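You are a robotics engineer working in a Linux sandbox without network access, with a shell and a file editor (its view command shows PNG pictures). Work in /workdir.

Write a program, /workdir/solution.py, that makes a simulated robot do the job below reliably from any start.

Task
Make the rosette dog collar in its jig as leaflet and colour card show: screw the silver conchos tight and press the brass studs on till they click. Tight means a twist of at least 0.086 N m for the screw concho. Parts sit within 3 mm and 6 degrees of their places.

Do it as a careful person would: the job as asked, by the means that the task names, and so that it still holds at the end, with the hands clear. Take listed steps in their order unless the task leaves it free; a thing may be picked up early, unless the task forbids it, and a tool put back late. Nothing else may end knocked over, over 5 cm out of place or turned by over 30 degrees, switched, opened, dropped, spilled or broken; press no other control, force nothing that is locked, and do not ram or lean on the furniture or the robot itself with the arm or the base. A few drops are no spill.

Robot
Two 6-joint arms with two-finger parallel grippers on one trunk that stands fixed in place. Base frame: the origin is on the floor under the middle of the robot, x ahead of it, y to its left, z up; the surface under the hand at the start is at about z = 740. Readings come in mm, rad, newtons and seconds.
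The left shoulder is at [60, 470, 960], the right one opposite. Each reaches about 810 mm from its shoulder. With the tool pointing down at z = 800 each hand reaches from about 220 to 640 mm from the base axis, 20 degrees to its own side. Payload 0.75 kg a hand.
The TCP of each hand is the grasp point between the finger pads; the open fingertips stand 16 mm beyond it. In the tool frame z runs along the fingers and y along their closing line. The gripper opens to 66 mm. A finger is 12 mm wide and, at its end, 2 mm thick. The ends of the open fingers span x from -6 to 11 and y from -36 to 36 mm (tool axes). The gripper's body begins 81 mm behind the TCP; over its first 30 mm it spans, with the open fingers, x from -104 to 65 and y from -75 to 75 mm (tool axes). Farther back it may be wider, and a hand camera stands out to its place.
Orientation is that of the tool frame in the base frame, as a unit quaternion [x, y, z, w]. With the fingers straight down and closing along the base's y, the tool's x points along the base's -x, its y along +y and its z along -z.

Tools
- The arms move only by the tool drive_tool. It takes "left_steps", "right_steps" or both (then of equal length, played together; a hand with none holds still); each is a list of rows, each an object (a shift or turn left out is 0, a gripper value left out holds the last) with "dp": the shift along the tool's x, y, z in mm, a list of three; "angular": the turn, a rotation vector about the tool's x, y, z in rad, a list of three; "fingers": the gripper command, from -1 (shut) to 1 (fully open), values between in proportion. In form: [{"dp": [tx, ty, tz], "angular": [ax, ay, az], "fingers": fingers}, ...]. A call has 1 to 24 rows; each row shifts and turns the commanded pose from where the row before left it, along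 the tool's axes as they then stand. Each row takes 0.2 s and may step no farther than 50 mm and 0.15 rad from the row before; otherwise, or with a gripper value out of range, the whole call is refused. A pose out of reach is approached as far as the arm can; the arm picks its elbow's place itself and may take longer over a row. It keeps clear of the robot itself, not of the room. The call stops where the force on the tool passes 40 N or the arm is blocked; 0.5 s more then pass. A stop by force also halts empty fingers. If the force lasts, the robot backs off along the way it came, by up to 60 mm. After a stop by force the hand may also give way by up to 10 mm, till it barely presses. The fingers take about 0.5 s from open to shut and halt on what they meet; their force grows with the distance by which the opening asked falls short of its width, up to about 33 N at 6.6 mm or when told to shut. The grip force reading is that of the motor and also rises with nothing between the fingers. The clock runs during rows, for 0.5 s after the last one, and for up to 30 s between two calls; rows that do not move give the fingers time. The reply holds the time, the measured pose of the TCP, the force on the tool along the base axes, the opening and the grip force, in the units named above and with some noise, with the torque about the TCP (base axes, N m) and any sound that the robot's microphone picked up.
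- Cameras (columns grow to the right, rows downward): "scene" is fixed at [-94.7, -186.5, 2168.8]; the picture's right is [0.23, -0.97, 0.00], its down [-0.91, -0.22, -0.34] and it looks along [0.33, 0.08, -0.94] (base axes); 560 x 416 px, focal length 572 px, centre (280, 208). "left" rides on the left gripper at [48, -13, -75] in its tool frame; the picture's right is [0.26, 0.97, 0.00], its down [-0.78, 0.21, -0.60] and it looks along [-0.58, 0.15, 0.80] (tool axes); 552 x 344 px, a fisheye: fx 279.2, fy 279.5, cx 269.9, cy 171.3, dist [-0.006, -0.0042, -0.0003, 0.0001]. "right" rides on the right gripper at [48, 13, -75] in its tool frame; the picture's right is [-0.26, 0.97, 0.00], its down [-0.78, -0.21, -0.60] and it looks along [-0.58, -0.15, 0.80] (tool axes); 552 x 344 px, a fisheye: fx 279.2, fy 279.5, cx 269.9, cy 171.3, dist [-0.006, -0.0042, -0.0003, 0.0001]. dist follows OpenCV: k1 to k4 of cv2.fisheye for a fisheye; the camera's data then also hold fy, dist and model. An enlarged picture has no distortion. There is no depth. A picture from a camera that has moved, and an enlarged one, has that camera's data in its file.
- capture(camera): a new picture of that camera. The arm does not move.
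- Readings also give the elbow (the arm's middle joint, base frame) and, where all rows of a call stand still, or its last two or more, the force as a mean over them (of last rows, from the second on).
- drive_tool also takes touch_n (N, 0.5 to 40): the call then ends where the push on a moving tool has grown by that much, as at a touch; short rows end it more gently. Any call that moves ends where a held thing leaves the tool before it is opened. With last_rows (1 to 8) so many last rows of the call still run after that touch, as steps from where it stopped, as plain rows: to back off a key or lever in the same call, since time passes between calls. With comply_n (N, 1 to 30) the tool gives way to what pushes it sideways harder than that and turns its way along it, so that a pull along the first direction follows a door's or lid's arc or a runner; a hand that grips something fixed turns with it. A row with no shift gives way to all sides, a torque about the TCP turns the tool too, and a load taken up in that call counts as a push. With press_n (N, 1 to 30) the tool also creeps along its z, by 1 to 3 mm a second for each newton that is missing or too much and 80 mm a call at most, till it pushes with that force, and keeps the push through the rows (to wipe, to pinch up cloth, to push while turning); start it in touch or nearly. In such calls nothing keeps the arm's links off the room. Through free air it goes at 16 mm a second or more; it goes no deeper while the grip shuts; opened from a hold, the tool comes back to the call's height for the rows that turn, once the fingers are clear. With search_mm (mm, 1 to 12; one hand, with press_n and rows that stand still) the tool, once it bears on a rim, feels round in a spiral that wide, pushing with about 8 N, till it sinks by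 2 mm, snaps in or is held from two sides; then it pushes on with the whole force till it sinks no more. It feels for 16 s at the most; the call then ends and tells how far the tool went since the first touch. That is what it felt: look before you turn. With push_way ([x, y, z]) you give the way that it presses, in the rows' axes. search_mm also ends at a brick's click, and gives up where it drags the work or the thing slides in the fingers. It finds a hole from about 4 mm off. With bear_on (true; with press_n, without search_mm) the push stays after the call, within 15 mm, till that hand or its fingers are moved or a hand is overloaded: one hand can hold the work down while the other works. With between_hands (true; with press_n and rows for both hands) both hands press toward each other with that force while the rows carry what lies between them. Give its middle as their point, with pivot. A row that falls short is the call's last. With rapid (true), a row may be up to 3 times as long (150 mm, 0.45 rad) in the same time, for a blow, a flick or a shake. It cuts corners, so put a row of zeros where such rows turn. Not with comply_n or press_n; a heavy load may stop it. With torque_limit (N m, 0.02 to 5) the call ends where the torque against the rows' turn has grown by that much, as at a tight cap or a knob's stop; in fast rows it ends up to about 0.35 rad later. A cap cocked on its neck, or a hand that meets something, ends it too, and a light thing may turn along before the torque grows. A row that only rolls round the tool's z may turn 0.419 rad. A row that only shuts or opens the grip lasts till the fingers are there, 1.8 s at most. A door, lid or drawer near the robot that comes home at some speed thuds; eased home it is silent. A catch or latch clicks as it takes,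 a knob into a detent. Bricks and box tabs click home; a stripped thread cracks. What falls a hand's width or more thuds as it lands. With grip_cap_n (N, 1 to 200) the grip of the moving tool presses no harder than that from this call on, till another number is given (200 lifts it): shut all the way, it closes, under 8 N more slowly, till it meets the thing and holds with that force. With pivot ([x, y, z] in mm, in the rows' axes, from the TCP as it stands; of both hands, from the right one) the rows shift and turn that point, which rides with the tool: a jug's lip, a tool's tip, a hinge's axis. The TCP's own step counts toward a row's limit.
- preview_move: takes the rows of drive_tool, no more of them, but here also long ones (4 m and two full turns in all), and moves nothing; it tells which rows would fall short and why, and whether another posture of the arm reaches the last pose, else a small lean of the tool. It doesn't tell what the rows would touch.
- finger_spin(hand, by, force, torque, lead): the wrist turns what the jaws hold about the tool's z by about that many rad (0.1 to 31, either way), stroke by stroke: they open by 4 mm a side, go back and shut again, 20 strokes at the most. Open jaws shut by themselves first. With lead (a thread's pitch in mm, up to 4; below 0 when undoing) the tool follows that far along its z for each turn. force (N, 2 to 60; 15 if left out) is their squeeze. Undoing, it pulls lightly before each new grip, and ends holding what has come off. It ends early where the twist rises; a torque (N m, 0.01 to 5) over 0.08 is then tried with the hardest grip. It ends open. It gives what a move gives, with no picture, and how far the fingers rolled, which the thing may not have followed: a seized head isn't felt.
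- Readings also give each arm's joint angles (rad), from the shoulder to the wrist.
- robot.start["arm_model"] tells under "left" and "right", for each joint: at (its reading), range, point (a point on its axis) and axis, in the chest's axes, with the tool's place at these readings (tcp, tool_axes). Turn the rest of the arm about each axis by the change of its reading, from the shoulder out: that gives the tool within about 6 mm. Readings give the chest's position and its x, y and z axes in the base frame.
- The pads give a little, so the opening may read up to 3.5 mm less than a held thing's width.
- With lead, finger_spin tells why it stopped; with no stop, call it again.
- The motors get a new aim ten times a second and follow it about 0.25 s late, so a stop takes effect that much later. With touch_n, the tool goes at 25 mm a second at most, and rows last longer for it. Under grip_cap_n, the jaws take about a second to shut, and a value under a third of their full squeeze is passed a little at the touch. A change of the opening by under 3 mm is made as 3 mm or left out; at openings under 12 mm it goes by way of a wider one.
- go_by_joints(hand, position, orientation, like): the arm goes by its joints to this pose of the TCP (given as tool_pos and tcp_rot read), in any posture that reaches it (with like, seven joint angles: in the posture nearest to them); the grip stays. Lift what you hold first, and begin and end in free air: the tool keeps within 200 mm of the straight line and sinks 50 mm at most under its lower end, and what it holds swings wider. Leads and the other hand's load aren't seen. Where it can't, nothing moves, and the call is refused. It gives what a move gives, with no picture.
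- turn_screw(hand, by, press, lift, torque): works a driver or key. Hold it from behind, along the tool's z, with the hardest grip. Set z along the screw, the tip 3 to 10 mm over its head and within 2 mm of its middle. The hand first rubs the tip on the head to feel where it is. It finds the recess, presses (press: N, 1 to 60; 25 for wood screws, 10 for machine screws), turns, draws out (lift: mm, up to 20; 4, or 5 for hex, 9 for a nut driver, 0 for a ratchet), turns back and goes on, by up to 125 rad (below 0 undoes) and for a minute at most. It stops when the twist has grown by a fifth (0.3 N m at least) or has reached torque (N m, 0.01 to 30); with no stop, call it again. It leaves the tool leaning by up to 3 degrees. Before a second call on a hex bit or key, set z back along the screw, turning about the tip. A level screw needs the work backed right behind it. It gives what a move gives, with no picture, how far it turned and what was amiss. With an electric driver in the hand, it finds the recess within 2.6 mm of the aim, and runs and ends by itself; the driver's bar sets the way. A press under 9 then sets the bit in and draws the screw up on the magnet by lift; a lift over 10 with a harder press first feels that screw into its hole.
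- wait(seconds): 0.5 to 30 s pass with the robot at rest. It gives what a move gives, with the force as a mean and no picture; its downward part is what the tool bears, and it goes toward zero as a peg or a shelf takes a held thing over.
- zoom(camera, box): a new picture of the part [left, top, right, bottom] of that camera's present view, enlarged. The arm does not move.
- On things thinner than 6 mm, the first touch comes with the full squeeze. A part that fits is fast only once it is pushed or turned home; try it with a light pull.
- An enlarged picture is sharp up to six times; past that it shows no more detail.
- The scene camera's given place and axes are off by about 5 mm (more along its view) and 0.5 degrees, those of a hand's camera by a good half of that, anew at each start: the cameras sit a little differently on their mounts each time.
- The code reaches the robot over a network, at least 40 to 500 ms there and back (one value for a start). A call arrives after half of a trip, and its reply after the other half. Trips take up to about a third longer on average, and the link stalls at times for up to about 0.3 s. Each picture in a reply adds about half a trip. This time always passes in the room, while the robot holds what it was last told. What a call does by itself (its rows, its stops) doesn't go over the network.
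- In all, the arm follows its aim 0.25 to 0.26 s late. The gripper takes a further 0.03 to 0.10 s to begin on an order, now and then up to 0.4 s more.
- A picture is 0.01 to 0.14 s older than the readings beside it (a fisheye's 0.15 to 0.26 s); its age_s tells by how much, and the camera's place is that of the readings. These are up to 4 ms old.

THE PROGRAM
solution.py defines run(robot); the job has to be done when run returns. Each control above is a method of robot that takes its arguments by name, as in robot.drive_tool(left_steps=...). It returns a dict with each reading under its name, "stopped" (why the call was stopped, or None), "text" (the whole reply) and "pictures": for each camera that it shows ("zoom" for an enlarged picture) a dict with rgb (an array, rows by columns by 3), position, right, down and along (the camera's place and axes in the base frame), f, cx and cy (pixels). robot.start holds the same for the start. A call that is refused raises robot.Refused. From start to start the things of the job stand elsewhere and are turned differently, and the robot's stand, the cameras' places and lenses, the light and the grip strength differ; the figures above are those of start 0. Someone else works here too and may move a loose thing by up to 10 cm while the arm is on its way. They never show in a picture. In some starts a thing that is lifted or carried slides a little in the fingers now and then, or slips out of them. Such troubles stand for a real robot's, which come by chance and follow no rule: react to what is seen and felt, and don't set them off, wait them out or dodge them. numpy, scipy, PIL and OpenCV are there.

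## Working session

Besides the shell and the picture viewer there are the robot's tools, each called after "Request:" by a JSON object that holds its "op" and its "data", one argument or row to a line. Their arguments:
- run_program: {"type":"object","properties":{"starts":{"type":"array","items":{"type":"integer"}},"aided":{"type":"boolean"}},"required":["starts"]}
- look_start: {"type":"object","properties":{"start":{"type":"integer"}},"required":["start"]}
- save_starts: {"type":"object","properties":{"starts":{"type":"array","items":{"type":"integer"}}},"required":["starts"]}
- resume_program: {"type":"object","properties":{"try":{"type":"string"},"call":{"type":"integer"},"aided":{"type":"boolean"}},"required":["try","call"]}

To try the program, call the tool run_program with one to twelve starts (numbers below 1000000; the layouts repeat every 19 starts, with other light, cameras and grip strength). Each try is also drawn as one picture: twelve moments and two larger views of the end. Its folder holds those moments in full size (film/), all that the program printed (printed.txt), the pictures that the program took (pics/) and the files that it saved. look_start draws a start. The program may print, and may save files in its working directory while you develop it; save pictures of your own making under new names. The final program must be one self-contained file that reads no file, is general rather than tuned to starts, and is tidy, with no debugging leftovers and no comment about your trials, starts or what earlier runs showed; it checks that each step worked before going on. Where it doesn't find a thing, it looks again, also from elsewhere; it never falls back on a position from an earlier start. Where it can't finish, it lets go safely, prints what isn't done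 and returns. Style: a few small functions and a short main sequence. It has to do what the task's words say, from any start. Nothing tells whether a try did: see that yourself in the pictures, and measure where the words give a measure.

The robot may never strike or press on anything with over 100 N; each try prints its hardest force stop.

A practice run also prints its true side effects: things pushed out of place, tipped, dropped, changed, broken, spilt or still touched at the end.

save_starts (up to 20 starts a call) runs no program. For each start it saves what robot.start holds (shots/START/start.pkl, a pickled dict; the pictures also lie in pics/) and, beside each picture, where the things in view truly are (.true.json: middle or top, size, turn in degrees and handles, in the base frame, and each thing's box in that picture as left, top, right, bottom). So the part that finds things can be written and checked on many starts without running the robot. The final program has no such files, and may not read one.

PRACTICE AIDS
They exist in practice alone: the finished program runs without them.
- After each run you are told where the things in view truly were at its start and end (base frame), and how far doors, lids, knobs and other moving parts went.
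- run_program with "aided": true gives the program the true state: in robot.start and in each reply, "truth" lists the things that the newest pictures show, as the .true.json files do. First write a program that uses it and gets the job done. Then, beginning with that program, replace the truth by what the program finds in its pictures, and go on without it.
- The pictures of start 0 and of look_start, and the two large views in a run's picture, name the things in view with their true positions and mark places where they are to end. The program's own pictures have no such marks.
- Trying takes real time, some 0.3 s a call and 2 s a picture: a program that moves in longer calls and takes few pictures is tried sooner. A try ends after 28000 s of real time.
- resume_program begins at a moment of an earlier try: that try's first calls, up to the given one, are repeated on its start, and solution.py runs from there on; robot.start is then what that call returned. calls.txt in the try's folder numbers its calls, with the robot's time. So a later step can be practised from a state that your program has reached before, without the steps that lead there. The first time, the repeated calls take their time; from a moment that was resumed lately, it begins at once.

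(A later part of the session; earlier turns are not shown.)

```bash
cd /workdir; cat src/i_fit.py src/z_main.py; cat dev/hook.py
```

```text
# ---------------------------------------------------------------- rosettes
def fit_rosette(bench, name, index, layer):
    """Thread a rosette on its post, with a petal along the strap as on the card."""
    hold, top, way = fetch(bench, name, index, post_ways(bench, name, index))
    arm, seat = hold.arm, top + (COLLAR + 4 * layer - POST_TOPS[index]) * UP
    with hold:
        hold.hover(top, way)
        thread(arm, *hold.pose(top, way), top[2] - seat[2] - 2.5, 4)
    bench.mounted[name, index] = hold.let_go()
    arm.glide(top + 12 * UP)
    rosette = check_mounted(bench, arm.zoom(seat, hold.part.kind.radius + 7), name, index, seat, 5)
    require(abs(rosette.place[2] - seat[2]) < 3, f'the {name} rosette does not lie flat')


# ---------------------------------------------------------------- conchos
def best_stroke(bench, arm, index):
    """An arm's best clockwise stroke on a concho, as (cost, its postures).

    The strokes end halfway between two flutes, so that it shows whether the concho has followed."""
    tip, strokes = bench.post(index) - 1.5 * UP, []
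    ways = {(way.lean, way.heading): way for way in postures(arm, tip, bench.heights(tip), 30)}
    for lean, steps, first in itertools.product(LEANS, (11, 19, 26), range(26, len(HEADINGS))):
        run = [ways.get((lean, HEADINGS[first - step])) for step in range(steps + 1)]
        if all(run) and np.abs(np.diff([way.q for way in run], axis=0)).max() < 0.2:
            strokes.append((max(way.cost for way in run) + 20 / steps, run))
    return min(strokes, key=lambda stroke: stroke[0], default=(np.inf, []))


def swing(arm, tip, way, opening, force=0, **options):
    """Work the fingers, then turn the hand about the upright through its fingertips, bearing down meanwhile."""
    start, axes = arm.true_pose()
    sweep = wrapped(way.heading - heading_of(axes))
    shares = eased(int(abs(sweep) / 0.1) + 2)
    path = [arm.solve(start + s * (tip - start), leaning(way.heading - (1 - s) * sweep, way.lean)) for s in shares]
    arm.follow(path, opening, [force] * (len(path) - 1) + [0] if force else None, **options)


def has_caught(hold, way):
    """Whether a held concho has taken its thread: then it does not follow a turn backward, to a given posture."""
    arm, part = hold.arm, hold.part
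    swing(arm, arm.true_pose()[0], way, 0, 4)
    carried = hold.reckon().yaw
    require(part.sight(arm.zoom(part.place + 8 * UP, 16), 3, 2) > 0.3, 'the concho has slipped')
    hold.note()
    return abs(wrapped(part.yaw - carried, FLUTE)) > FLUTE / 5


def start_concho(bench, index, runs):
    """Set a concho on its post, rubbing round till it takes the thread, and give it a first turn."""
    hold, top, way = fetch(bench, 'concho', index, {arm: runs[arm][9:10] for arm in bench.arms})
    arm, run = hold.arm, runs[hold.arm]
    with hold:
        hold.hover(top, way)
        arm.settle(*hold.pose(top + 2.5 * UP, way))
        for radius, step in ((0, 9), (1.2, 6), (2.2, 3)):
            if radius:
                arm.rub(hold.pose(top, run[step])[0], radius, 3)
            arm.lower(*hold.pose(top - 2 * UP, run[step]))
            if has_caught(hold, run[step - 3]):
                break
        else:
            raise Trouble(f'the concho does not take the thread of post {index + 1}')
    bench.mounted['concho', index] = hold.part
    swing(arm, arm.true_pose()[0], run[11], 0, 4)
    hold.let_go()


def is_tight(arm, tip, way):
    """Make a stroke that ends where the twist has passed what is asked for; tells whether it did."""
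    try:
        swing(arm, tip, way, 0, 4, torque_limit=1.1 * TIGHT)
    except Stop as stop:
        require('torque grew' in str(stop), stop)
        arm.bear(0)
        arm.grip(30)
        return True
    return False


def tighten(bench, arm, index, first, last):
    """Screw a concho down stroke by stroke, till it is seen to stand still under the fingers and is felt to be tight."""
    view, top = view_post(bench, arm, index, last)
    concho = check_mounted(bench, view, 'concho', index, top - 2.5 * UP, 4)
    sight = lambda: check_mounted(bench, arm.zoom(concho.place + 8 * UP, 20), 'concho', index, concho.place, 3).place
    arm.grip(30)
    arm.settle(np.r_[concho.place[:2], top[2] - 1.5], last.axes, 1.2)
    end = sight()
    swing(arm, arm.true_pose()[0], first, 30)
    drift = end - sight()
    level, stuck = top[2] - 1.5 - drift[2], 0
    for _ in range(int(16 * 2 * np.pi / (first.heading - last.heading))):
        tip, yaw = np.r_[concho.place[:2], level], concho.yaw
        if norm(arm.true_pose()[0] - tip) > 2:
            arm.settle(tip, first.axes, 1.2)
        end = np.r_[tip[:2], arm.true_pose()[0][2]] + drift
        if stuck < 2:
            swing(arm, end, last, 0, 4)
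        elif is_tight(arm, end, last):
            return
        swing(arm, tip, first, 30)
        down = sight()[2] < level - 1.5
        stuck = stuck + 1 if down and abs(wrapped(concho.yaw - yaw, FLUTE)) < FLUTE / 5 else 0
    raise Trouble(f'the concho on post {index + 1} does not get tight')


def fit_concho(bench, index):
    strokes = {arm: best_stroke(bench, arm, index) for arm in bench.arms}
    arm = min(strokes, key=lambda arm: strokes[arm][0])
    run = strokes[arm][1]
    require(run, f'no hand can turn a concho on post {index + 1}')
    if ('concho', index) not in bench.mounted:
        start_concho(bench, index, {arm: run for arm, (_, run) in strokes.items()})
    tighten(bench, arm, index, run[0], run[-1])


# ---------------------------------------------------------------- studs
def press_stud(bench, arm, index, way):
    """Press on a stud's dome with the nearly shut fingers, ever harder, till it clicks."""
    view, top = view_post(bench, arm, index, way)
    stud = check_mounted(bench, view, 'stud', index, top - 3.5 * UP, 2)
    dome, clicks = stud.place + stud.kind.height * UP, arm.clicks
    arm.grip(5)
    arm.settle(dome + 3 * UP, way.axes)
    arm.lower(dome - 3 * UP, way.axes)
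    for force in range(6, 31, 4):
        if arm.clicks == clicks:
            arm.bear(force)
    arm.bear(0)
    require(arm.clicks > clicks, f'the stud on post {index + 1} does not click')


def fit_stud(bench, index):
    puts = post_ways(bench, 'stud', index)
    if ('stud', index) not in bench.mounted:
        hold, top, way = fetch(bench, 'stud', index, puts)
        clicks = hold.arm.clicks
        with hold:
            hold.hover(top, way)
            thread(hold.arm, *hold.pose(top, way), 6, 2)
        bench.mounted['stud', index] = hold.let_go()
        if hold.arm.clicks > clicks:
            return
    arm = min(filter(puts.get, puts), key=lambda arm: puts[arm][0].cost)
    press_stud(bench, arm, index, puts[arm][0])

# ---------------------------------------------------------------- the job
STEPS = ([('face strap', lay_strap, ())]
         + [(f'large {name} rosette', fit_rosette, (name, index, 1)) for name, index in zip(LARGE_COLOURS, LONG)]
         + [(f'small {name} rosette', fit_rosette, (name, index, 2)) for name, index in zip(SMALL_COLOURS, LONG)]
         + [(f'concho on post {index + 1}', fit_concho, (index,)) for index in LONG]
         + [(f'stud on post {index + 1}', fit_stud, (index,)) for index in range(len(POSTS)) if index not in LONG])


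def attempt(bench, title, step, arguments, tries=6):
    """Do a step, afresh after each trouble; tells whether it is done."""
    for _ in range(tries):
        try:
            step(bench, *arguments)
            return True
        except (Trouble, bench.refused) as trouble:
            print(f'{title}: {trouble}')
            bench.stand_clear()
    return False


def run(robot):
    bench = Bench(robot)
    left = [('survey of the bench', Bench.learn, ())] + STEPS
    while left and attempt(bench, *left[0]):
        left.pop(0)
    attempt(bench, 'clearing the hands', Bench.park_all, ())
    print('Not done: ' + ', '.join(title for title, *_ in left) if left else 'The collar is done.')

import pickle, time, builtins
np.set_printoptions(linewidth=200,suppress=True,precision=2)
LOG=[]; TAG=['']; TRUTH=[None]; CALLS=[0]; QUIET=[0]; NOW=[0]; _T=open('trace.txt','w')
def tr(*a): builtins.print(f'#{CALLS[0]}',*a,file=_T,flush=True)
def print(*a): tr('***',*a); builtins.print(f'#{CALLS[0]}',*a)
_View=View.__init__
def _init(s,picture,arm):
    _View(s,picture,arm); pic=dict(picture); pic['rgb']=cv2.imencode('.jpg',picture['rgb'],[cv2.IMWRITE_JPEG_QUALITY,95,cv2.IMWRITE_JPEG_SAMPLING_FACTOR,cv2.IMWRITE_JPEG_SAMPLING_FACTOR_444])[1]
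    LOG.append(('pic',arm.side,dict(picture=pic,q=s.q,width=s.width,errors=arm.errors.copy(),shift=arm.camera_shift.copy(),tint=arm.table_tint,tag=TAG[0],truth=TRUTH[0],call=CALLS[0])))
View.__init__=_init
_play=Arm.play
def _pl(s,aims,*a,**k):
    try: _play(s,aims,*a,**k)
    finally: LOG.append(('play',s.side,dict(aim=s.aim.copy(),q=s.q.copy(),tip=s.true_pose()[0],force=s.reply[s.side+'_force'],torque=s.reply[s.side+'_wrist_torque'],call=CALLS[0],tag=TAG[0],width=s.width,errors=s.errors,bias=s.bias.copy())))
Arm.play=_pl
_fp=find_post
def find_post(view,guess):
    r=_fp(view,guess); tr('post',r[1],'d',r[1]-guess,'c %.2f'%r[0]); LOG.append(('round',CALLS[0],guess,rings((0.95,0),(2.1,-1.5)),0,r)); return r
_sight=Part.sight
def _si(s,view,*a):
    g=s.place; c=_sight(s,view,*a)
    tr('sight',s.name,'fish' if view.fisheye else 'zoom',s.place,'d',s.place-g,'yaw %.1f c %.2f'%(np.degrees(s.yaw),c)); LOG.append(('round',CALLS[0],g,s.kind.outline,s.yaw,(c,s.place))); return c
Part.sight=_si
def _long(f):
    def g(view,o,m,ax,*a,**k):
        r=f(view,o,m,ax,*a,**k); tr('long','strap' if o is STRAP else 'jig',r[0],'d',r[0]-m,np.degrees(rotvec(r[1]@ax.T)),'c %.2f'%r[2]); return r
    return g
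find_long=_long(find_long)
_settle=Arm.settle
def _se(s,place,axes,*a,**k):
    c=CALLS[0]
    try: _settle(s,place,axes,*a,**k)
    finally: p,R=s.true_pose(); tr('settle',s.side,CALLS[0]-c,'calls',p-place,'%.1f deg q2 %.2f'%(np.degrees(norm(rotvec(R@axes.T))),s.q[2]))
Arm.settle=_se
_lower=Arm.lower
def _de(s,place,axes):
    p0=s.true_pose()[0]; c=CALLS[0]; r=_lower(s,place,axes); tr('lower by %.1f in %d'%(p0[2]-place[2],CALLS[0]-c),s.true_pose()[0]-place); return r
Arm.lower=_de
_rub=Arm.rub
def _ru(s,m,r,f): _rub(s,m,r,f); tr('RUB',r,s.true_pose()[0]-m)
Arm.rub=_ru
_thread=thread
def thread(arm,tip,*a):
    try: _thread(arm,tip,*a)
    finally: tr('thread end',arm.true_pose()[0]-tip)
_vp=view_post
def view_post(b,arm,i,way):
    v,t=_vp(b,arm,i,way); tr('level',i,arm.side,'h %.0f l %.0f'%(np.degrees(way.heading),np.degrees(way.lean)),t-b.post(i)); return v,t
_hc=has_caught
def has_caught(h,r): c=_hc(h,r); tr('caught',c); return c
_it=is_tight
def is_tight(*a): c=_it(*a); tr('TIGHT',c); return c
_bear=Arm.bear
def _be(s,f):
    _bear(s,f)
    if f: tr('bear',f,s.true_pose()[0],s.reply[s.side+'_force'])
Arm.bear=_be
_ld=Hold.lay_down
def _l(s,spot,way): tr('LAY DOWN',s.part.name,spot); _ld(s,spot,way)
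Hold.lay_down=_l
class Spy:
    def __init__(s,r): s.r=r; s.start=r.start; s.Refused=r.Refused; TRUTH[0]=r.start.get('truth')
    def __getattr__(s,n):
        def f(**k):
            r=getattr(s.r,n)(**k); CALLS[0]+=1; NOW[0]=r.get('t',NOW[0])
            if r.get('truth'): TRUTH[0]=r['truth']
            if n not in('capture','zoom'):
                ex=[l[:200] for l in r['text'].split('\n') if not l.startswith(('t:','left','right','chest','stop'))or 'reach' in l or 'short' in l]
                if r['stopped'] or ex: tr('!!',(r['stopped'] or '')[:150],ex)
            return r
        return f
def save(): pickle.dump(LOG,open('log.pkl','wb'))
def truth(name,near=None):
    T=[t for t in TRUTH[0] or [] if name in t['name']]
    if near is None: return T
    t=min(T,key=lambda t:norm(np.array(t['centre'][:2])-near[:2])); return t['centre'],t['yaw'],t['tilt']
def checkpoint(B,name=None):
    pk=lambda p:(p.name,p.place,p.score,p.yaw)
    st=dict(calls=CALLS[0],name=name,bench={k:v for k,v in vars(B).items() if k not in('arms','parts','mounted','views','refused')},parts=[pk(p) for p in B.parts],mounted={k:pk(p) for k,p in B.mounted.items()},
            arms=[{k:v for k,v in vars(a).items() if k not in('robot','chain','lens')}|dict(chain_=vars(a.chain),lens_={k:v for k,v in vars(a.lens).items() if k!='arm'}) for a in B.arms])
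    import gzip; pickle.dump(st,gzip.open(f'state{CALLS[0]}.pkl','wb',1))
def restore(robot,path):
    import gzip; st=pickle.load(gzip.open(path,'rb')); CALLS[0]=st['calls']; B=Bench.__new__(Bench); vars(B).update(st['bench']); B.arms=[]; B.views=[]; B.refused=robot.Refused
    def mk(d): p=Part(*d[:3]); p.yaw=d[3]; return p
    B.parts=[mk(d) for d in st['parts']]; B.mounted={k:mk(d) for k,d in st['mounted'].items()}
    for d in st['arms']:
        a=Arm.__new__(Arm); a.chain=Chain.__new__(Chain); vars(a.chain).update(d.pop('chain_')); a.lens=View.__new__(View); vars(a.lens).update(d.pop('lens_')); a.lens.arm=a; vars(a).update(d); a.robot=robot; B.arms.append(a)
    return B,st['name']
_attempt=attempt
def attempt(bench,title,*a):
    TAG[0]=title; tr('=====',title,'t %.0f cpu %.0f'%(NOW[0],time.process_time())); checkpoint(bench,title)
    try: return _attempt(bench,title,*a)
    finally: save()
def resume(robot,path,only=None):
    B,name=restore(robot,path); left=STEPS[[s[0] for s in STEPS].index(name):][:only]
    while left and attempt(B,*left[0]): left.pop(0)
    B.park_all()
_run=run
def run(robot):
    robot=Spy(robot)
    try: globals().get('main',_run)(robot)
    finally: save(); print('t %.0f cpu %.0f'%(NOW[0],time.process_time()))
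```

```bash
cd /workdir; cat src/b_view.py
```

```text
# ---------------------------------------------------------------- pictures
class View:
    """One picture, with its camera placed where the arm's calibration says it is."""

    def __init__(self, picture, arm):
        self.picture, self.arm, self.q, self.width = picture, arm, arm.q.copy(), arm.width
        self.rgb = picture['rgb']
        self.fisheye = picture.get('model') == 'fisheye'
        place, axes = arm.chain.forward(self.q)
        self.mount = axes.T @ (picture['position'] - place)
        self.gaze = axes.T @ np.column_stack([picture[k] for k in ('right', 'down', 'along')])
        self.locate()

    def locate(self, errors=None):
        errors = self.arm.errors if errors is None else errors
        self.tip, self.tool = self.arm.true_pose(self.q, errors)
        skew = self.tool @ turn(errors[6:9])
        self.eye = self.tip + skew @ (self.mount + self.arm.camera_shift - TIP)
        self.axes = skew @ self.gaze
        return self

    def project(self, points):
        c = self.picture
        x, y, z = np.moveaxis((points - self.eye) @ self.axes, -1, 0)
        if self.fisheye:
            off = np.hypot(x, y) + 1e-9
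            angle = np.arctan2(off, z)
            gain = angle * np.polyval([*c['dist'][::-1], 1], angle ** 2) / off
        else:
            gain = 1 / np.maximum(z, 1e-3)
        return np.stack([c['cx'] + c['f'] * gain * x, c['cy'] + c.get('fy', c['f']) * gain * y], -1)

    def hidden(self):
        """Mask of the pixels behind the fingers or outside the lens' circle."""
        c = self.picture
        rows, columns = np.ogrid[:self.rgb.shape[0], :self.rgb.shape[1]]
        mask = np.uint8(np.hypot(columns - c['cx'], rows - c['cy']) > 1.1 * c['f'])
        for side in (-1, 1):
            outline = self.project(self.tip + (finger_points(self.width, side) - TIP) @ self.tool.T)
            for i in range(0, len(outline) - 6, 6):
                cv2.fillConvexPoly(mask, cv2.convexHull(outline[i:i + 12].clip(-5e3, 5e3).astype(np.int32)), 1)
        return mask

    def sees(self, points, slant=1.2):
        """Which points lie in the open, and not too far to the side for their depth."""
        free = 1 - cv2.dilate(self.hidden(), np.ones((7, 7)))
        rays = points - self.eye
        return (self.sample(free, points) > 0) & (norm(rays[..., :2]) < -slant * rays[..., 2])

    def logs(self, blur=0.7):
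        """Logarithms of red, green and blue: their differences do not depend on shade."""
        return np.log(cv2.GaussianBlur(self.rgb.astype(np.float32), (0, 0), blur) + 4)

    def sample(self, image, points, outside=0):
        """The values of a picture-sized array at points of the room."""
        uv = self.project(points).astype(np.float32)
        values = cv2.remap(image, uv[..., 0], uv[..., 1], cv2.INTER_LINEAR, borderValue=(outside,) * 3)
        return values.reshape(points.shape[:-1] + image.shape[2:])


def edge_field(logs, blur, power, faint=0.1):
    """Strength and doubled direction of the colour edges at each pixel."""
    colours = cv2.GaussianBlur(logs, (0, 0), blur) @ np.float32([[.2, 1, 0], [.2, -1, -1], [.2, 0, 1]])
    du, dv = (cv2.Sobel(colours, -1, *order, scale=2.5 * blur / 8) for order in ((1, 0), (0, 1)))
    uu, vv, uv = (product @ np.ones(3, np.float32) for product in (du * du, dv * dv, du * dv))
    return np.dstack([uu - vv, 2 * uv]) / ((uu + vv + faint ** 2) ** power)[..., None]


def match(view, outline, along, start, spans, seen=None, nodes=11):
    """Search, coarse to fine, for the numbers that lay an outline on a picture's edges.

    outline turns the numbers into points of the room, and along is the outline's direction there.
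    Gives the numbers and the share of the outline that the picture bears out."""
    x, spans = np.array(start, float), np.array(spans, float)
    lattice = np.stack(np.meshgrid(*[np.linspace(-1, 1, nodes)] * len(x)), -1).reshape(-1, len(x))
    seen = 1 - cv2.dilate(view.hidden(), np.ones((9, 9))) if seen is None else seen
    finest = 0.8 if view.fisheye else 1.6

    def support(pixels, power):
        u, v = np.moveaxis(pixels, -1, 0).astype(np.float32)
        field = cv2.remap(edge_field(view.logs(0.5), blur, power) * seen[..., None], u, v, cv2.INTER_LINEAR)
        return (field * facing).sum(2).mean(1)

    while True:
        pixels = view.project(outline(x))
        du, dv = unit(view.project(outline(x) + 0.1 * along) - pixels).T
        facing = np.c_[dv * dv - du * du, -2 * du * dv]
        flows = np.array([view.project(outline(x + d)) - pixels for d in np.diag(spans)])
        step = np.median(norm(flows), 1).max() * 2 / (nodes - 1)
        blur = max(0.5 * step, finest)
        x += spans * lattice[support(pixels + np.tensordot(lattice, flows, 1), 0.75).argmax()]
        spans *= 3.6 / (nodes - 1)
        if step < 0.2 * finest:
            return x, support(view.project(outline(x))[None], 1)[0]


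def circle(radius, count):
    """Points of a level circle about the origin, and its direction at them."""
    angles = np.linspace(0, 2 * np.pi, count, endpoint=False)
    spokes = np.c_[np.cos(angles), np.sin(angles), 0 * angles]
    return radius * spokes, np.cross(UP, spokes)


def rings(*sizes):
    """The outline of a turned part from its level rings, each (radius, height)."""
    points, along = circle(1, 72)
    return np.vstack([radius * points + height * UP for radius, height in sizes]), np.tile(along, (len(sizes), 1))


def petals(radius):
    """The outline of a rosette with a petal along x, and its hole."""
    points, along = (part[np.r_[-5:6]] for part in circle(0.26 * radius, 36))
    arcs = [((points + [0.74 * radius, 0, 3.3]) @ rz(i * PETAL).T, along @ rz(i * PETAL).T) for i in range(12)]
    return tuple(map(np.vstack, zip(*arcs, rings((2.95, 4)))))


def flutes():
    """The outline of a concho's knurled rim."""
    corners = circle(1, 32)[0] * np.tile([9.5, 8.8], 16)[:, None] + 8 * UP
    along = np.roll(corners, -1, 0) - corners
    return np.vstack([corners + share * along for share in (0.15, 0.4, 0.6, 0.85)]), np.tile(unit(along), (4, 1))


def find_round(view, outline, guess, reach, depth, yaw=0.0):
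    """How clearly a round thing shows near a guess, and its place."""
    points, along = (part @ rz(yaw).T for part in outline)
    ways = np.array([[1, 0, 0], [0, 1, 0], unit(view.eye - guess)])
    x, clarity = match(view, lambda x: guess + x @ ways + points, along, (0, 0, 0), (reach, reach, depth))
    return clarity, guess + x @ ways


def flute_pattern(yaw):
    """What edge_field gives along a concho's rim, in a level picture of ten pixels to the millimetre."""
    points, along = (part[:, :2] @ rz(yaw)[:2, :2].T for part in flutes())
    pattern = np.zeros((201, 201, 2), np.float32)
    pattern[tuple(np.rint(10 * points + 100).astype(int).T)] = np.c_[along ** 2 @ [1, -1], -2 * along.prod(1)] / len(points)
    return pattern


def find_concho(view, guess, reach, depth):
    """Clarity, place and yaw of a concho in an enlarged picture; its rim is faint on light leather, so all are tried."""
    logs, seen = view.logs(0.5), 1 - cv2.dilate(view.hidden(), np.ones((9, 9)))
    yaws, fits = FLUTE * np.arange(12) / 12, []
    for foot in guess + np.outer(np.linspace(-depth, depth, 7), unit(view.eye - guess)):
        points = grid(foot[:2], [reach + 10] * 2, 0.1, foot[2] + 8)
        field = edge_field(view.sample(logs, points), 1.8, 1, 0.01) * view.sample(seen, points)[..., None]
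        scores = np.array([cv2.matchTemplate(field, flute_pattern(yaw), cv2.TM_CCORR) for yaw in yaws])
        scores -= 0.7 * np.roll(scores, 6, 0)
        k, i, j = np.unravel_index(scores.argmax(), scores.shape)
        fits.append((scores.max(), points[i + 100, j + 100] - 8 * UP, yaws[k]))
    return max(fits, key=lambda fit: fit[0])


def camera_shift(view):
    """How far the camera sits from its nominal place, by the outline of the fingertips."""
    corners = np.array([[-2.2, 0, 15.8], [6.4, 0, 15.7], [6.6, 1.8, 17.5], [-8.8, 1.5, -6],
                        [8.3, 0.5, -6], [11.8, 11.8, -6]]) + [0, view.width / 2, 0]
    points, along = [], []
    for tip in (corners, corners * [1, -1, 1]):
        tip = view.tip + (tip - TIP) @ view.tool.T
        hull = cv2.convexHull(view.project(tip).astype(np.float32), returnPoints=False)[:, 0]
        for i, j in zip(hull, np.roll(hull, -1)):
            if min(i, j) < 3:
                edge = np.linspace(tip[i], tip[j], int(norm(tip[i] - tip[j])) + 2)[1:-1]
                points += list(edge)
                along += [unit(tip[j] - tip[i])] * len(edge)
    shift, _ = match(view, lambda x: points - view.tool @ x, np.array(along), (0, 0, 0), (8, 8, 7),
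                     np.ones(view.rgb.shape[:2], np.float32), 21)
    return view.arm.camera_shift + shift


def grid(middle, half, step, z):
    """Points of a level rectangle; rows run along x and columns along y."""
    xs, ys = (m + np.arange(-h, h + step / 2, step) for m, h in zip(middle, half))
    return np.stack(np.meshgrid(xs, ys, [z], indexing='ij'), -1)[:, :, 0]


WARM, DARK, YELLOW = (1, 0, -1), (0, -1, 0), (0, 2, -2)     # mixes of log red, green and blue


def jig_outline(jig, eye):
    """Edge points of jig and collar: place, outward direction and what fades outward."""
    edges = []
    for side in (-1, 1):
        facing = side * (eye[0] - jig[0]) > JIG_HALF
        for y in np.arange(JIG_ENDS[0] + 8, JIG_ENDS[1] - 4, 7):
            edges.append((side * JIG_HALF, y, TABLE if facing else RAIL, side, 0, *WARM))
        inner = (16.5, RAIL) if side * (eye[0] - jig[0]) > -150 else (14.7, COLLAR)
        for y in np.arange(-220, 180, 7):
            edges.append((side * inner[0], y, inner[1], side, 0, *DARK))
        end = JIG_ENDS[side > 0]
        for x in np.arange(-26, 27, 3):
            edges.append((x, end, TABLE if side * (eye[1] - jig[1] - end) > 0 else RAIL, 0, side, *WARM))
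    edges = np.array(edges)
    return edges[:, :3] + [*jig, 0], np.c_[edges[:, 3:5], np.zeros(len(edges))], edges[:, 5:]


def trace_edges(view, points, outward, mixes, reach):
    """Look across each expected edge; gives which were found, their pixels and normals."""
    pixels = view.project(points)
    along = view.project(points + np.cross(outward, UP)) - pixels
    normals = unit(along[:, ::-1] * [-1, 1])
    normals *= np.sign(((view.project(points + outward) - pixels) * normals).sum(1))[:, None]
    offsets = np.arange(-reach - 2, reach + 2.1, 0.5)
    u, v = (pixels[:, None] + offsets[:, None] * normals[:, None]).astype(np.float32).transpose(2, 0, 1)
    profile = (cv2.remap(view.logs(), u, v, cv2.INTER_LINEAR) * mixes[:, None]).sum(2)
    covered = cv2.remap(cv2.dilate(view.hidden(), np.ones((21, 21))), u, v, cv2.INTER_NEAREST, borderValue=1)
    fall = -ndimage.gaussian_filter1d(profile, 1.2, axis=1, order=1) * 2
    best = np.argmax((fall * (1 - 0.3 * (offsets / reach) ** 2))[:, 4:-4], 1) + 4
    rows = np.arange(len(points))
    before, peak, after = (fall[rows, best + k] for k in (-1, 0, 1))
    found = (peak > 0.06) & (peak >= np.maximum(before, after)) & (covered[rows, best] == 0)
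    shift = offsets[best] + 0.25 * (before - after) / np.minimum(before - 2 * peak + after, -1e-9)
    return found, pixels + shift[:, None] * normals, normals


def spot_jig(view, guess, spread):
    """Where the jig seems to lie in a view, as (middle, yaw): a dark band between two warm rails."""
    logs, seen = view.logs(1.0), 1 - view.hidden().astype(np.float32)
    best = (12,)
    for yaw in np.radians(np.arange(-10, 10.1, 1.25)):
        points = grid((0, 0), (spread + 46, spread + 270), 2, 0) @ rz(yaw).T + [*guess, RAIL]
        flat = ndimage.uniform_filter1d(view.sample(logs, points), 4, axis=0)
        green, warm = flat[..., 1], flat @ np.float32(WARM)
        contrasts = [np.minimum(np.roll(green, 11 * s, 0) - green,
                                np.roll(warm, 11 * s, 0) - np.roll(warm, 21 * s, 0)) for s in (-1, 1)]
        whole = ndimage.minimum_filter1d(view.sample(seen, points), 43, axis=0, mode='constant') > 0.9
        votes = (np.clip(np.minimum(*contrasts) / 0.3, 0, 1) - 0.35) * whole
        totals = ndimage.uniform_filter1d(votes, 245, axis=1, mode='constant')[:, 130:-140] * 245
        totals -= 2 * np.abs(np.linspace(-1, 1, totals.shape[1]))
        i, j = np.unravel_index(totals.argmax(), totals.shape)
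        if totals[i, j] > best[0]:
            best = (totals[i, j], points[i, j + 135, :2], yaw)
    return best[1:]


def fit_errors(arms, jig, sightings, scale):
    """Joint offsets, sag and camera mounts of both arms and the jig's place, from its edges."""
    def residuals(x):
        parts = []
        for view, points, pixels, normals in sightings:
            view.locate(x[2:].reshape(2, -1)[arms.index(view.arm)])
            parts.append(((view.project(points + [*x[:2], 0]) - pixels) * normals).sum(1))
        return np.concatenate(parts)

    spread = np.r_[50, 50, ERROR_SPREAD, ERROR_SPREAD]
    x = robust_fit(residuals, np.r_[jig, arms[0].errors, arms[1].errors], spread / 200,
                   (np.r_[jig, np.zeros(26)], spread / 4), scale, 3)
    arms[0].errors, arms[1].errors = x[2:].reshape(2, -1)
    return x[:2]


def sight_jig(view, jig, reaches, seems):
    """The jig's edges in a view: their places on the jig, their pixels and their normals."""
    points, outward, mixes = jig_outline(jig, view.eye)
    points -= [*jig, 0]
    middle, yaw = seems
    parts = []
    for part, reach in zip((outward[:, 1] == 0, outward[:, 1] != 0), reaches):
        found, pixels, normals = trace_edges(view, points[part] @ rz(yaw).T + [*middle, 0], outward[part], mixes[part], reach)
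        parts.append((points[part][found], pixels[found], normals[found]))
    return (view, *map(np.concatenate, zip(*parts)))


def calibrate(arms, views, jig):
    """Fit both arms' errors and the jig's place to the survey's views, ever more narrowly."""
    for arm in arms:
        arm.camera_shift = np.median([camera_shift(view) for view in views if view.arm is arm], 0)
    for spread, reaches, scale in ((50, (8, 50), 12), (24, (6, 50), 6), (0, (6, 30), 3),
                                   (0, (4, 10), 1.2), (0, (3, 3), 0.6)):
        seems = [spot_jig(view.locate(), jig, spread) if spread else (jig, 0) for view in views]
        sightings = [sight_jig(view.locate(), jig, reaches, seen) for view, seen in zip(views, seems) if seen]
        jig = fit_errors(arms, jig, sightings, scale)
    for arm in arms:
        arm.table_tint = table_tint([view.locate() for view in views if view.arm is arm], jig)
    return jig
```

```bash
cd /workdir; cat src/e_survey.py src/f_bench.py src/g_strap.py
```

```text
# ---------------------------------------------------------------- finding things
# rim: height of the visible edge; period: turn after which the outline repeats; tint: against the table
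Kind = namedtuple('Kind', 'radius rim height outline period tint')
LARGE, SMALL = (18.3, 3.6, 4, petals(19), PETAL), (13.0, 3.6, 4, petals(13.5), PETAL)
KINDS = {'teal': Kind(*LARGE, (-1.18, -0.10)), 'yellow': Kind(*SMALL, (0.41, -1.28)),
         'red': Kind(*LARGE, (1.59, -0.20)), 'white': Kind(*SMALL, (0.25, -0.27)),
         'purple': Kind(*LARGE, (0.76, 0.53)), 'orange': Kind(*SMALL, (1.01, -0.74)),
         'concho': Kind(9.15, 7.0, 11, flutes(), FLUTE, (0.21, -0.18)),
         'stud': Kind(7.0, 8.0, 12, rings((6.96, 8)), 0, (0.40, -0.94))}
TINTS = np.float32([[1, 0], [-1, -1], [0, 1]])      # log red and log blue against log green


def table_tint(views, jig):
    """The table's colour as one camera sees it."""
    points = grid((jig[0] - 120, 0), (85, 450), 5, TABLE)
    tints = np.vstack([(v.sample(v.logs(), points) @ TINTS)[v.sees(points)] for v in views])
    warmth = tints[:, 0] - tints[:, 1]
    return np.median(tints[warmth < np.percentile(warmth, 60)], 0)


def likeness(tints, tint):
    """How well tints agree with a part's: its hue counts, less so its depth."""
    way, size = unit(np.array(tint)), norm(tint)
    depth, stray = tints @ way / size, tints @ (way[::-1] * [1, -1])
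    return np.clip(np.minimum(4 * depth - 1.8, 6 - 3 * depth), 0, 1) * np.exp(-(stray / (0.1 + 0.15 * size)) ** 2)


def find_parts(views, name, floor, middle, half):
    """Round things of a part's size and colour in a rectangle, as (score, place of the foot), best first."""
    kind, step = KINDS[name], 1.25
    points = grid(middle, half, step, floor + kind.rim)
    span = step * np.arange(-17, 18)
    spokes = span + 1j * span[:, None]
    ring = np.exp(-((abs(spokes) - kind.radius) / 0.8) ** 2)
    ring = ring / ring.sum() * np.exp(2j * np.angle(spokes))
    face = np.float32(abs(abs(spokes) - 0.6 * kind.radius) < 0.25 * kind.radius)
    total, weights = 0, 0.1
    for view in views:
        logs = view.sample(view.logs(0.5), points)
        field = edge_field(logs, 0.8, 1)
        roundness = cv2.filter2D(field[..., 0], -1, ring.real) + cv2.filter2D(field[..., 1], -1, ring.imag)
        colour = cv2.filter2D(likeness(logs @ TINTS - view.arm.table_tint, kind.tint), -1, face / face.sum())
        seen = cv2.erode(np.uint8(view.sees(points)), np.ones((int(2 * kind.radius / step),) * 2))
        weight = seen * ((view.eye[2] - floor) / norm(points - view.eye)) ** 6
        total = total + weight * cv2.dilate(roundness.clip(0) ** 2 * colour, np.ones((5, 5)))
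        weights = weights + weight
    score = cv2.GaussianBlur(total / weights, (0, 0), 1.5)
    rows, columns = np.nonzero((score > 0.05) & (score == cv2.dilate(score, np.ones((17, 17)))))
    return sorted(zip(score[rows, columns], points[rows, columns] - kind.rim * UP), key=lambda spot: -spot[0])


def find_post(view, guess):
    """How clearly a post shows from above, as a bright disc in a dark hole, and the place of its top."""
    points = grid(guess[:2], (10, 10), 0.1, guess[2] - 1.5)
    slopes = np.dstack(np.gradient(cv2.GaussianBlur(view.sample(view.logs(), points)[..., 0], (0, 0), 1.2)))
    slopes /= np.hypot(norm(slopes), 0.05)[..., None]
    span = 0.1 * np.arange(-26, 27)
    spokes = span[:, None] + 1j * span
    ring = np.exp(-((abs(spokes) - 2.1) / 0.15) ** 2)
    ring = -ring / ring.sum() * np.exp(1j * np.angle(spokes))
    score = (cv2.filter2D(slopes[..., 0], -1, ring.real) + cv2.filter2D(slopes[..., 1], -1, ring.imag))[26:-26, 26:-26]
    return score.max(), points[26:-26, 26:-26].reshape(-1, 3)[score.argmax()] + 1.5 * UP


def find_holes(view, z):
    """Places of the dark dots with a light, warm rim in a level plane."""
    points = grid(view.eye[:2], [1.2 * (view.eye[2] - z)] * 2, 1.0, z)
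    logs = view.sample(view.logs(0.5), points)
    light = cv2.GaussianBlur(logs[..., 1], (0, 0), 1.0)
    spokes = [(int(round(6.5 * np.cos(a))), int(round(6.5 * np.sin(a)))) for a in np.arange(12) * np.pi / 6]
    depth = cv2.GaussianBlur(np.min([np.roll(light, s, (0, 1)) for s in spokes], 0) - light, (0, 0), 1.0)
    rim = cv2.blur(logs @ TINTS - np.float32(view.arm.table_tint), (13, 13))
    dots = (depth > 0.3) & (depth == cv2.dilate(depth, np.ones((9, 9)))) & view.sees(points)
    return points[dots & (rim[..., 1] < -0.3) & (rim[..., 0] < 0.75)]


def find_strap(views, z):
    """The strap by its row of holes, as (holes seen, middle, direction toward the buckle's side)."""
    best = (0, None, None)
    for view in views:
        holes = find_holes(view, z)
        for a, b in itertools.permutations(holes, 2):
            if b[1] < a[1] or not 75 < norm(b - a) < 95:
                continue
            way = unit(b - a)
            for post in POSTS:
                misses = norm(a + np.outer(POSTS - post, way)[:, None] - holes).min(1)
                score = np.clip(1.5 - misses / 5, 0, 1).sum()
                if score > best[0]:
                    best = (score, a - post * way, way)
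    return best


def bare_table(views, points):
    """Where the table's own colour shows."""
    votes = weights = 0
    for view in views:
        tints = view.sample(view.logs(), points) @ TINTS - view.arm.table_tint
        weight = view.sees(points, 1.5) * ((view.eye[2] - TABLE) / norm(points - view.eye)) ** 4
        votes = votes + weight * ((tints[..., 0] - tints[..., 1] < 0.17) & (norm(tints) < 0.35))
        weights = weights + weight
    return votes > 0.4 * weights + 0.02


def card_heights(bare, points, jig):
    """Heights of the leaflet and the colour card, which lean back from their feet."""
    x, y = np.moveaxis(points[..., :2] - jig, -1, 0)
    beyond = (x > JIG_HALF + 8) | ((x > -30) & ((y < JIG_ENDS[0] - 12) | (y > JIG_ENDS[1] + 120)))
    covered = cv2.morphologyEx(np.uint8(beyond & ~bare), cv2.MORPH_OPEN, np.ones((17, 17)))
    covered = cv2.dilate(np.maximum.accumulate(covered, 0), np.ones((3, 3))) > 0
    foot = ndimage.minimum_filter1d(np.where(covered, x, 1e3).min(0), 41)
    return TABLE + covered * np.clip(10 + 1.7 * (x - foot), 0, 270)

# ---------------------------------------------------------------- the bench
class Part:
    """A round part: its kind, the place of its foot and, for a rosette, the yaw of its petals."""

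    def __init__(self, name, place, score=1.0):
        self.name, self.kind, self.place, self.score = name, KINDS[name], place, score
        self.flat, self.yaw = name not in ('concho', 'stud'), None

    def sight(self, view, reach, depth):
        """Measure the part anew in a view; gives how clearly it shows."""
        if self.name == 'concho' and not view.fisheye:
            fits = [find_concho(view, self.place, reach, depth)]
        else:
            period = self.kind.period
            yaws = np.unique(period * np.arange(6) / 6 if self.yaw is None else self.yaw + period * np.r_[-1:2] / 13)
            fits = [(*find_round(view, self.kind.outline, self.place, reach, depth, yaw), yaw) for yaw in yaws]
        clarity, self.place, self.yaw = max(fits, key=lambda fit: fit[0])
        return clarity


class Bench:
    """The two arms and what is known of the things on the table."""
    DECK = (178, 836)       # front edge and top of the robot's own deck
    LOOKS = ((-100, 130, 920, -5), (-60, 130, 865, -22), (-80, 230, 865, 15), (-70, 150, 865, -58),
             (-60, 170, 815, -10), (-130, 20, 935, -25))       # from the jig: x, y, height, heading

    def __init__(self, robot):
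        self.arms = [Arm(robot, side) for side in ('left', 'right')]
        self.jig = np.array([430.0, 0])
        self.low = np.full(CELLS.shape[:2], TABLE)
        self.parts, self.mounted, self.views = [], {}, []
        self.recent, self.refused = np.array([400.0, 0, TABLE]), robot.Refused
        self.assume_leaflet()

    def assume_leaflet(self):
        self.tall = np.clip(TABLE + 1.7 * (CELLS[..., 0] - self.jig[0] - 30), TABLE, TABLE + 270)

    def post(self, index):
        return np.array([self.jig[0], self.jig[1] + POSTS[index], POST_TOPS[index]])

    def on_jig(self, points, margin=0):
        x, y = np.moveaxis(points[..., :2] - self.jig, -1, 0)
        return (abs(x) < JIG_HALF + margin) & (y > JIG_ENDS[0] - margin) & (y < JIG_ENDS[1] + margin)

    def floor(self, point):
        return COLLAR if self.on_jig(point) else TABLE

    def heights(self, without=(0, 0)):
        """How high things stand, with a slope round the low ones; those at one place may be left out."""
        low = self.low.copy()
        things = [(self.post(i), 2, 0) for i in range(len(POSTS))]
        things += [(part.place, part.kind.radius, part.kind.height) for part in (*self.parts, *self.mounted.values())]
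        for place, radius, height in things:
            if norm(place[:2] - without[:2]) > 8:
                inside = norm(CELLS[..., :2] - place[:2]) < radius + 1
                low[inside] = np.maximum(low[inside], place[2] + height)
        for _ in range(5):
            low = np.maximum(low, cv2.dilate(low, np.ones((3, 3))) - 6)
        return np.maximum(np.where(CELLS[..., 0] < self.DECK[0], self.DECK[1], low), self.tall)

    def park(self, arm):
        out = np.sign(arm.chain.shoulder[1])
        q = np.array([0.1 * out, -0.25, 1.75, arm.q[3] / 2, 1.2, arm.q[5]])
        if np.abs(q - arm.q)[:3].max() > 0.15:
            travel(arm, q, self.heights())

    def park_all(self):
        for arm in self.arms:
            self.park(arm)

    def stand_clear(self):
        """After a trouble, take the load off a hand that is low, open it and lift it."""
        for arm in self.arms:
            if arm.true_pose()[0][2] < CLEAR - 4:
                with contextlib.suppress(Trouble, self.refused):
                    arm.bear(0)
                    arm.grip(min(66, max(arm.width + 6, 24)))
                    rise(arm)

    def use(self, arm):
        """Get the other arm out of the way."""
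        self.park(self.arms[arm is self.arms[0]])

    def look_from(self, arm, tip, heading):
        """A picture from above a place, as near to a heading as the arm can."""
        heights = self.heights()
        for more in (0, 40, 80):
            ways = postures(arm, tip + more * UP, heights + 15, 66, LEANS[:1])
            if ways:
                self.use(arm)
                way = min(ways, key=lambda way: 0.3 * way.cost + abs(wrapped(way.heading - heading)))
                travel(arm, way.q, heights)
                return arm.look()

    def find_jig(self):
        for place in ((390, 130, 925), (430, 60, 990), (340, 60, 940)):
            for arm, out in zip(self.arms, (1, -1)):
                view = self.look_from(arm, np.array(place) * [1, out, 1], 0)
                seen = view and spot_jig(view, (500, 0), 130)
                if seen:
                    self.jig = seen[0]
                    return self.assume_leaflet()
        raise Trouble('the jig was not found')

    def learn(self):
        """Find the jig, calibrate arms and cameras on it and chart the table."""
        self.find_jig()
        views = []
        for arm, out in zip(self.arms, (1, -1)):
            for x, y, z, heading in self.LOOKS:
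                views.append(self.look_from(arm, np.r_[self.jig + [x, out * y], z], out * np.radians(heading)))
                seen = views[-1] and len(views) < 3 and spot_jig(views[-1], self.jig, 90)
                self.jig = seen[0] if seen else self.jig
            views += self.look_round(arm)
        views = list(filter(None, views))
        self.jig = calibrate(self.arms, views, self.jig)
        self.chart(views)
        self.tall = card_heights(self.bare, CELLS, self.jig)
        self.scan(views, (self.jig[0] - 40, 0), (210, 580))
        self.views = views

    def look_round(self, arm):
        out = np.sign(arm.chain.shoulder[1])
        return [self.look_from(arm, np.array([self.jig[0] + x, out * y, 935]), out * heading)
                for x, y, heading in ((-170, 260, 0), (-170, 440, 0.3), (-40, 400, 0.3))]

    def chart(self, views):
        """Note where the table is bare, and how high the jig, the board and the rest stand."""
        self.bare = bare_table(views, CELLS)
        labels, _ = ndimage.label(~self.bare & ~self.on_jig(CELLS, 4))
        large = (np.bincount(labels.ravel()) > 110)[labels] & (labels > 0)
        self.low = np.where(large, TABLE + 18, TABLE)
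        self.low[self.on_jig(CELLS)] = COLLAR

    def scan(self, views, middle, half):
        """Replace what is known of the loose parts in a rectangle by what some views show."""
        spots = [Part(name, place, score) for name, kind in KINDS.items()
                 for floor in ((TABLE, PINS) if kind.height < 5 else (TABLE,))
                 for score, place in find_parts(views, name, floor, middle, half) if score > 0.18]
        in_view = lambda part: (np.all(abs(part.place[:2] - middle) < np.array(half) - 20) and any(
            view.sees(part.place + circle(part.kind.radius + 6, 12)[0], 0.7).all() for view in views))
        known, self.parts = self.parts, []
        for part in sorted(spots, key=lambda part: -part.score) + [part for part in known if not in_view(part)]:
            apart = all(norm((part.place - other.place)[:2]) > 13 for other in self.parts)
            if apart and not self.on_jig(part.place) and cell_values(self.tall, part.place) < TABLE + 25:
                self.parts.append(part)

    def roam(self):
        """Views of the table from place after place, beginning near where something was last handled."""
        spots = grid((self.jig[0] - 100, 0), (70, 450), 140, 860).reshape(-1, 3)
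        for spot in sorted(spots, key=lambda spot: norm(spot - self.recent)):
            view = self.look_from(self.arms[int(spot[1] < 0)], spot, 0.4 * np.sign(spot[1]))
            if view:
                yield view

    def find(self, name):
        """The loose parts of a kind; where none is known, the arms look for one."""
        views = self.roam()
        while not any(part.name == name for part in self.parts):
            view = next(views, None)
            require(view, f'no loose {name} part is to be seen')
            self.scan([view], view.eye[:2], (170, 170))
        return [part for part in self.parts if part.name == name]

# ---------------------------------------------------------------- the strap
def long_outline(edges, ends, rings):
    """Straight edges along y, each (x, z), and rings on the middle line, each (y, z, radius)."""
    ys = np.arange(*ends, 2.5)
    parts = [(np.c_[0 * ys + x, ys, 0 * ys + z], np.outer(ys * 0 + 1, [0, 1, 0])) for x, z in edges]
    parts += [(circle(r, 20)[0] + [0, y, z], circle(r, 20)[1]) for y, z, r in rings]
    return tuple(map(np.vstack, zip(*parts)))


STRAP = long_outline([(-12, 0), (12, 0)], (-166, 167), [(y, 0, 3.1) for y in POSTS])


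def find_long(view, outline, middle, axes, reach):
    """Middle and axes of the strap or the jig, starting from a guess, and how clearly it shows."""
    points, along = middle + outline[0] @ axes.T, outline[1] @ axes.T
    shown = view.sees(points, 1.0)
    if shown.sum() < 30:
        return middle, axes, 0
    points, along = points[shown], along[shown]
    pivot = middle + axes[:, 1] * ((points.mean(0) - middle) @ axes[:, 1])
    ways = np.array([axes[:, 0], axes[:, 1], unit(view.eye - pivot)])
    swing = 1 / (1.5 * norm(points.std(0)))

    def moved(x, points=points):
        x = np.pad(x, (0, 5 - len(x)))
        twist = turn(swing * (x[2] * UP + x[4] * axes[:, 0]))
        return pivot + x[[0, 1, 3]] @ ways + (points - pivot) @ twist.T

    x, _ = match(view, moved, along, (0, 0, 0), (reach, reach, min(reach, 3)), nodes=13)
    x, clarity = match(view, moved, along, np.r_[x, 0, 0], (0.5, 0.5, 0.5, 3, 3), nodes=7)
    return moved(x, middle), (moved(x, middle + axes.T) - moved(x, middle)).T, clarity


def sight_collar(bench, view):
    """Middle and axes of the collar's top as this view has them."""
    edges = [(s * JIG_HALF, TABLE if s * (view.eye[0] - bench.jig[0]) > JIG_HALF else RAIL) for s in (-1, 1)]
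    edges = np.array(edges + [(-16.5, RAIL), (16.5, RAIL)]) - [0, COLLAR]
    outline = long_outline(edges, (-220, 180), [(y, z - COLLAR - 1.5, 2.1) for y, z in zip(POSTS, POST_TOPS)] * 2)
    middle, axes, clarity = find_long(view, outline, np.r_[bench.jig, COLLAR], np.eye(3), 5)
    require(clarity > 0.5, 'the collar does not show in the jig')
    return middle, axes


def locate_strap(bench):
    """Middle and axes of the strap's top, on its rest or on the table; it is looked for unless just seen."""
    views, bench.views = bench.views, []
    more = bench.roam()
    while True:
        holes, middle, way = max((find_strap(views, z) for z in (PINS, TABLE + 4)), key=lambda found: found[0])
        if holes >= 5:
            bench.recent = middle
            return middle, rz(np.arctan2(-way[0], way[1]))
        views = [next(more, None)]
        require(views[0], 'the strap is not to be seen')


def strap_grip(bench, middle, axes):
    """The best way to take the strap that also serves over the jig: arm, place along it, tool axes in its frame."""
    heights, grips = bench.heights(), []
    for arm, out in zip(bench.arms, (1, -1)):
        heading = np.arctan2(*(-out * axes[1::-1, 1]))
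        for along, lean in itertools.product(out * np.array([-42.5, -21, 0, 21, 42.5, 64, 85, 125]), LEANS):
            there = postures(arm, middle + along * axes[:, 1] - 6 * UP, heights, 38, [lean], [heading])
            here = postures(arm, np.r_[bench.jig + [0, along], COLLAR + 1], heights, 32, [lean], [-out * np.pi / 2])
            if there and here:
                grips.append((there[0].cost + here[0].cost + (along / 90) ** 2, arm, along, here[0].axes))
    require(grips, 'no hand can bring the strap to the jig')
    return min(grips, key=lambda grip: grip[0])[1:]


def take_strap(bench, arm, middle, axes, along, tool):
    """Come down on the strap, looking on the way, and grip it by its edges; gives its pose in the tool's frame."""
    def pose(gap):
        tip = middle + along * axes[:, 1] - 6.5 * UP
        return np.r_[tip[:2], max(tip[2], bench.floor(tip) + 0.5) + gap], rz(rotvec(axes)[2]) @ tool

    approach(arm, *pose(45), bench.heights(), 38)
    for reach, gap in ((8, 14), (3, 3)):
        middle, axes, clarity = find_long(arm.look(), STRAP, middle, axes, reach)
        require(clarity > 0.6, 'the strap is not where it was')
        arm.glide(*pose(gap))
    arm.settle(*pose(3), 1.0)
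    arm.lower(*pose(0))
    require(20 < arm.grip(0) < 26, 'the strap is not in the fingers')
    tip, tool = arm.true_pose()
    return tool.T @ (middle - tip), tool.T @ axes


def strap_in_hand(arm, offset, skew):
    """The strap's middle and axes in the tool's frame, measured anew."""
    view = arm.look()
    middle, axes, clarity = find_long(view, STRAP, view.tip + view.tool @ offset, view.tool @ skew, 4)
    require(clarity > 0.55 and arm.width > 20, 'the strap has slipped')
    return view.tool.T @ (middle - view.tip), view.tool.T @ axes


def thread_strap(arm, offset, skew, seat, lie):
    """Carry the held strap over the collar and lower it onto the posts."""
    pose = lambda gap: (seat + (4 + gap) * lie[:, 2] - lie @ skew.T @ offset, lie @ skew.T)
    arm.glide(np.r_[arm.true_pose()[0][:2], COLLAR + 28])
    for gap in (28, 23):
        offset, skew = strap_in_hand(arm, offset, skew)
        arm.glide(*pose(gap))
    offset, skew = strap_in_hand(arm, offset, skew)
    thread(arm, *pose(POST_TOPS.max() - COLLAR), 6, 3)
    require(arm.lower(*pose(3)) < 3, 'the strap does not go down its posts')


def lay_strap(bench):
    """Measure the posts with the empty hand, then fetch the strap and lay it on them."""
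    middle, axes = locate_strap(bench)
    arm, along, tool = strap_grip(bench, middle, axes)
    bench.use(arm)
    approach(arm, np.r_[bench.jig + [0, along], COLLAR + 24], tool, bench.heights(), 38)
    seat, lie = sight_collar(bench, arm.look())
    offset, skew = take_strap(bench, arm, middle, axes, along, tool)
    tip, tool = arm.true_pose()
    try:
        thread_strap(arm, offset, skew, seat, lie)
    except Trouble:
        if arm.grip(0) > 15:
            arm.glide(np.r_[arm.true_pose()[0][:2], COLLAR + 32])
            arm.glide(np.r_[tip[:2], COLLAR + 32], tool)
            arm.glide(tip + 2 * UP, tool)
        raise
    finally:
        arm.grip(32)
    arm.glide(arm.true_pose()[0] + 24 * UP)
    middle, axes, clarity = find_long(arm.look(), STRAP, seat + 4 * UP, lie, 3)
    ends = middle - seat - 4 * UP + np.outer([-150, 150], axes[:, 1] - lie[:, 1])
    require(clarity > 0.5 and norm(ends * [1, 1, 0.6]).max() < 3, 'the strap does not lie flat on its posts')
```

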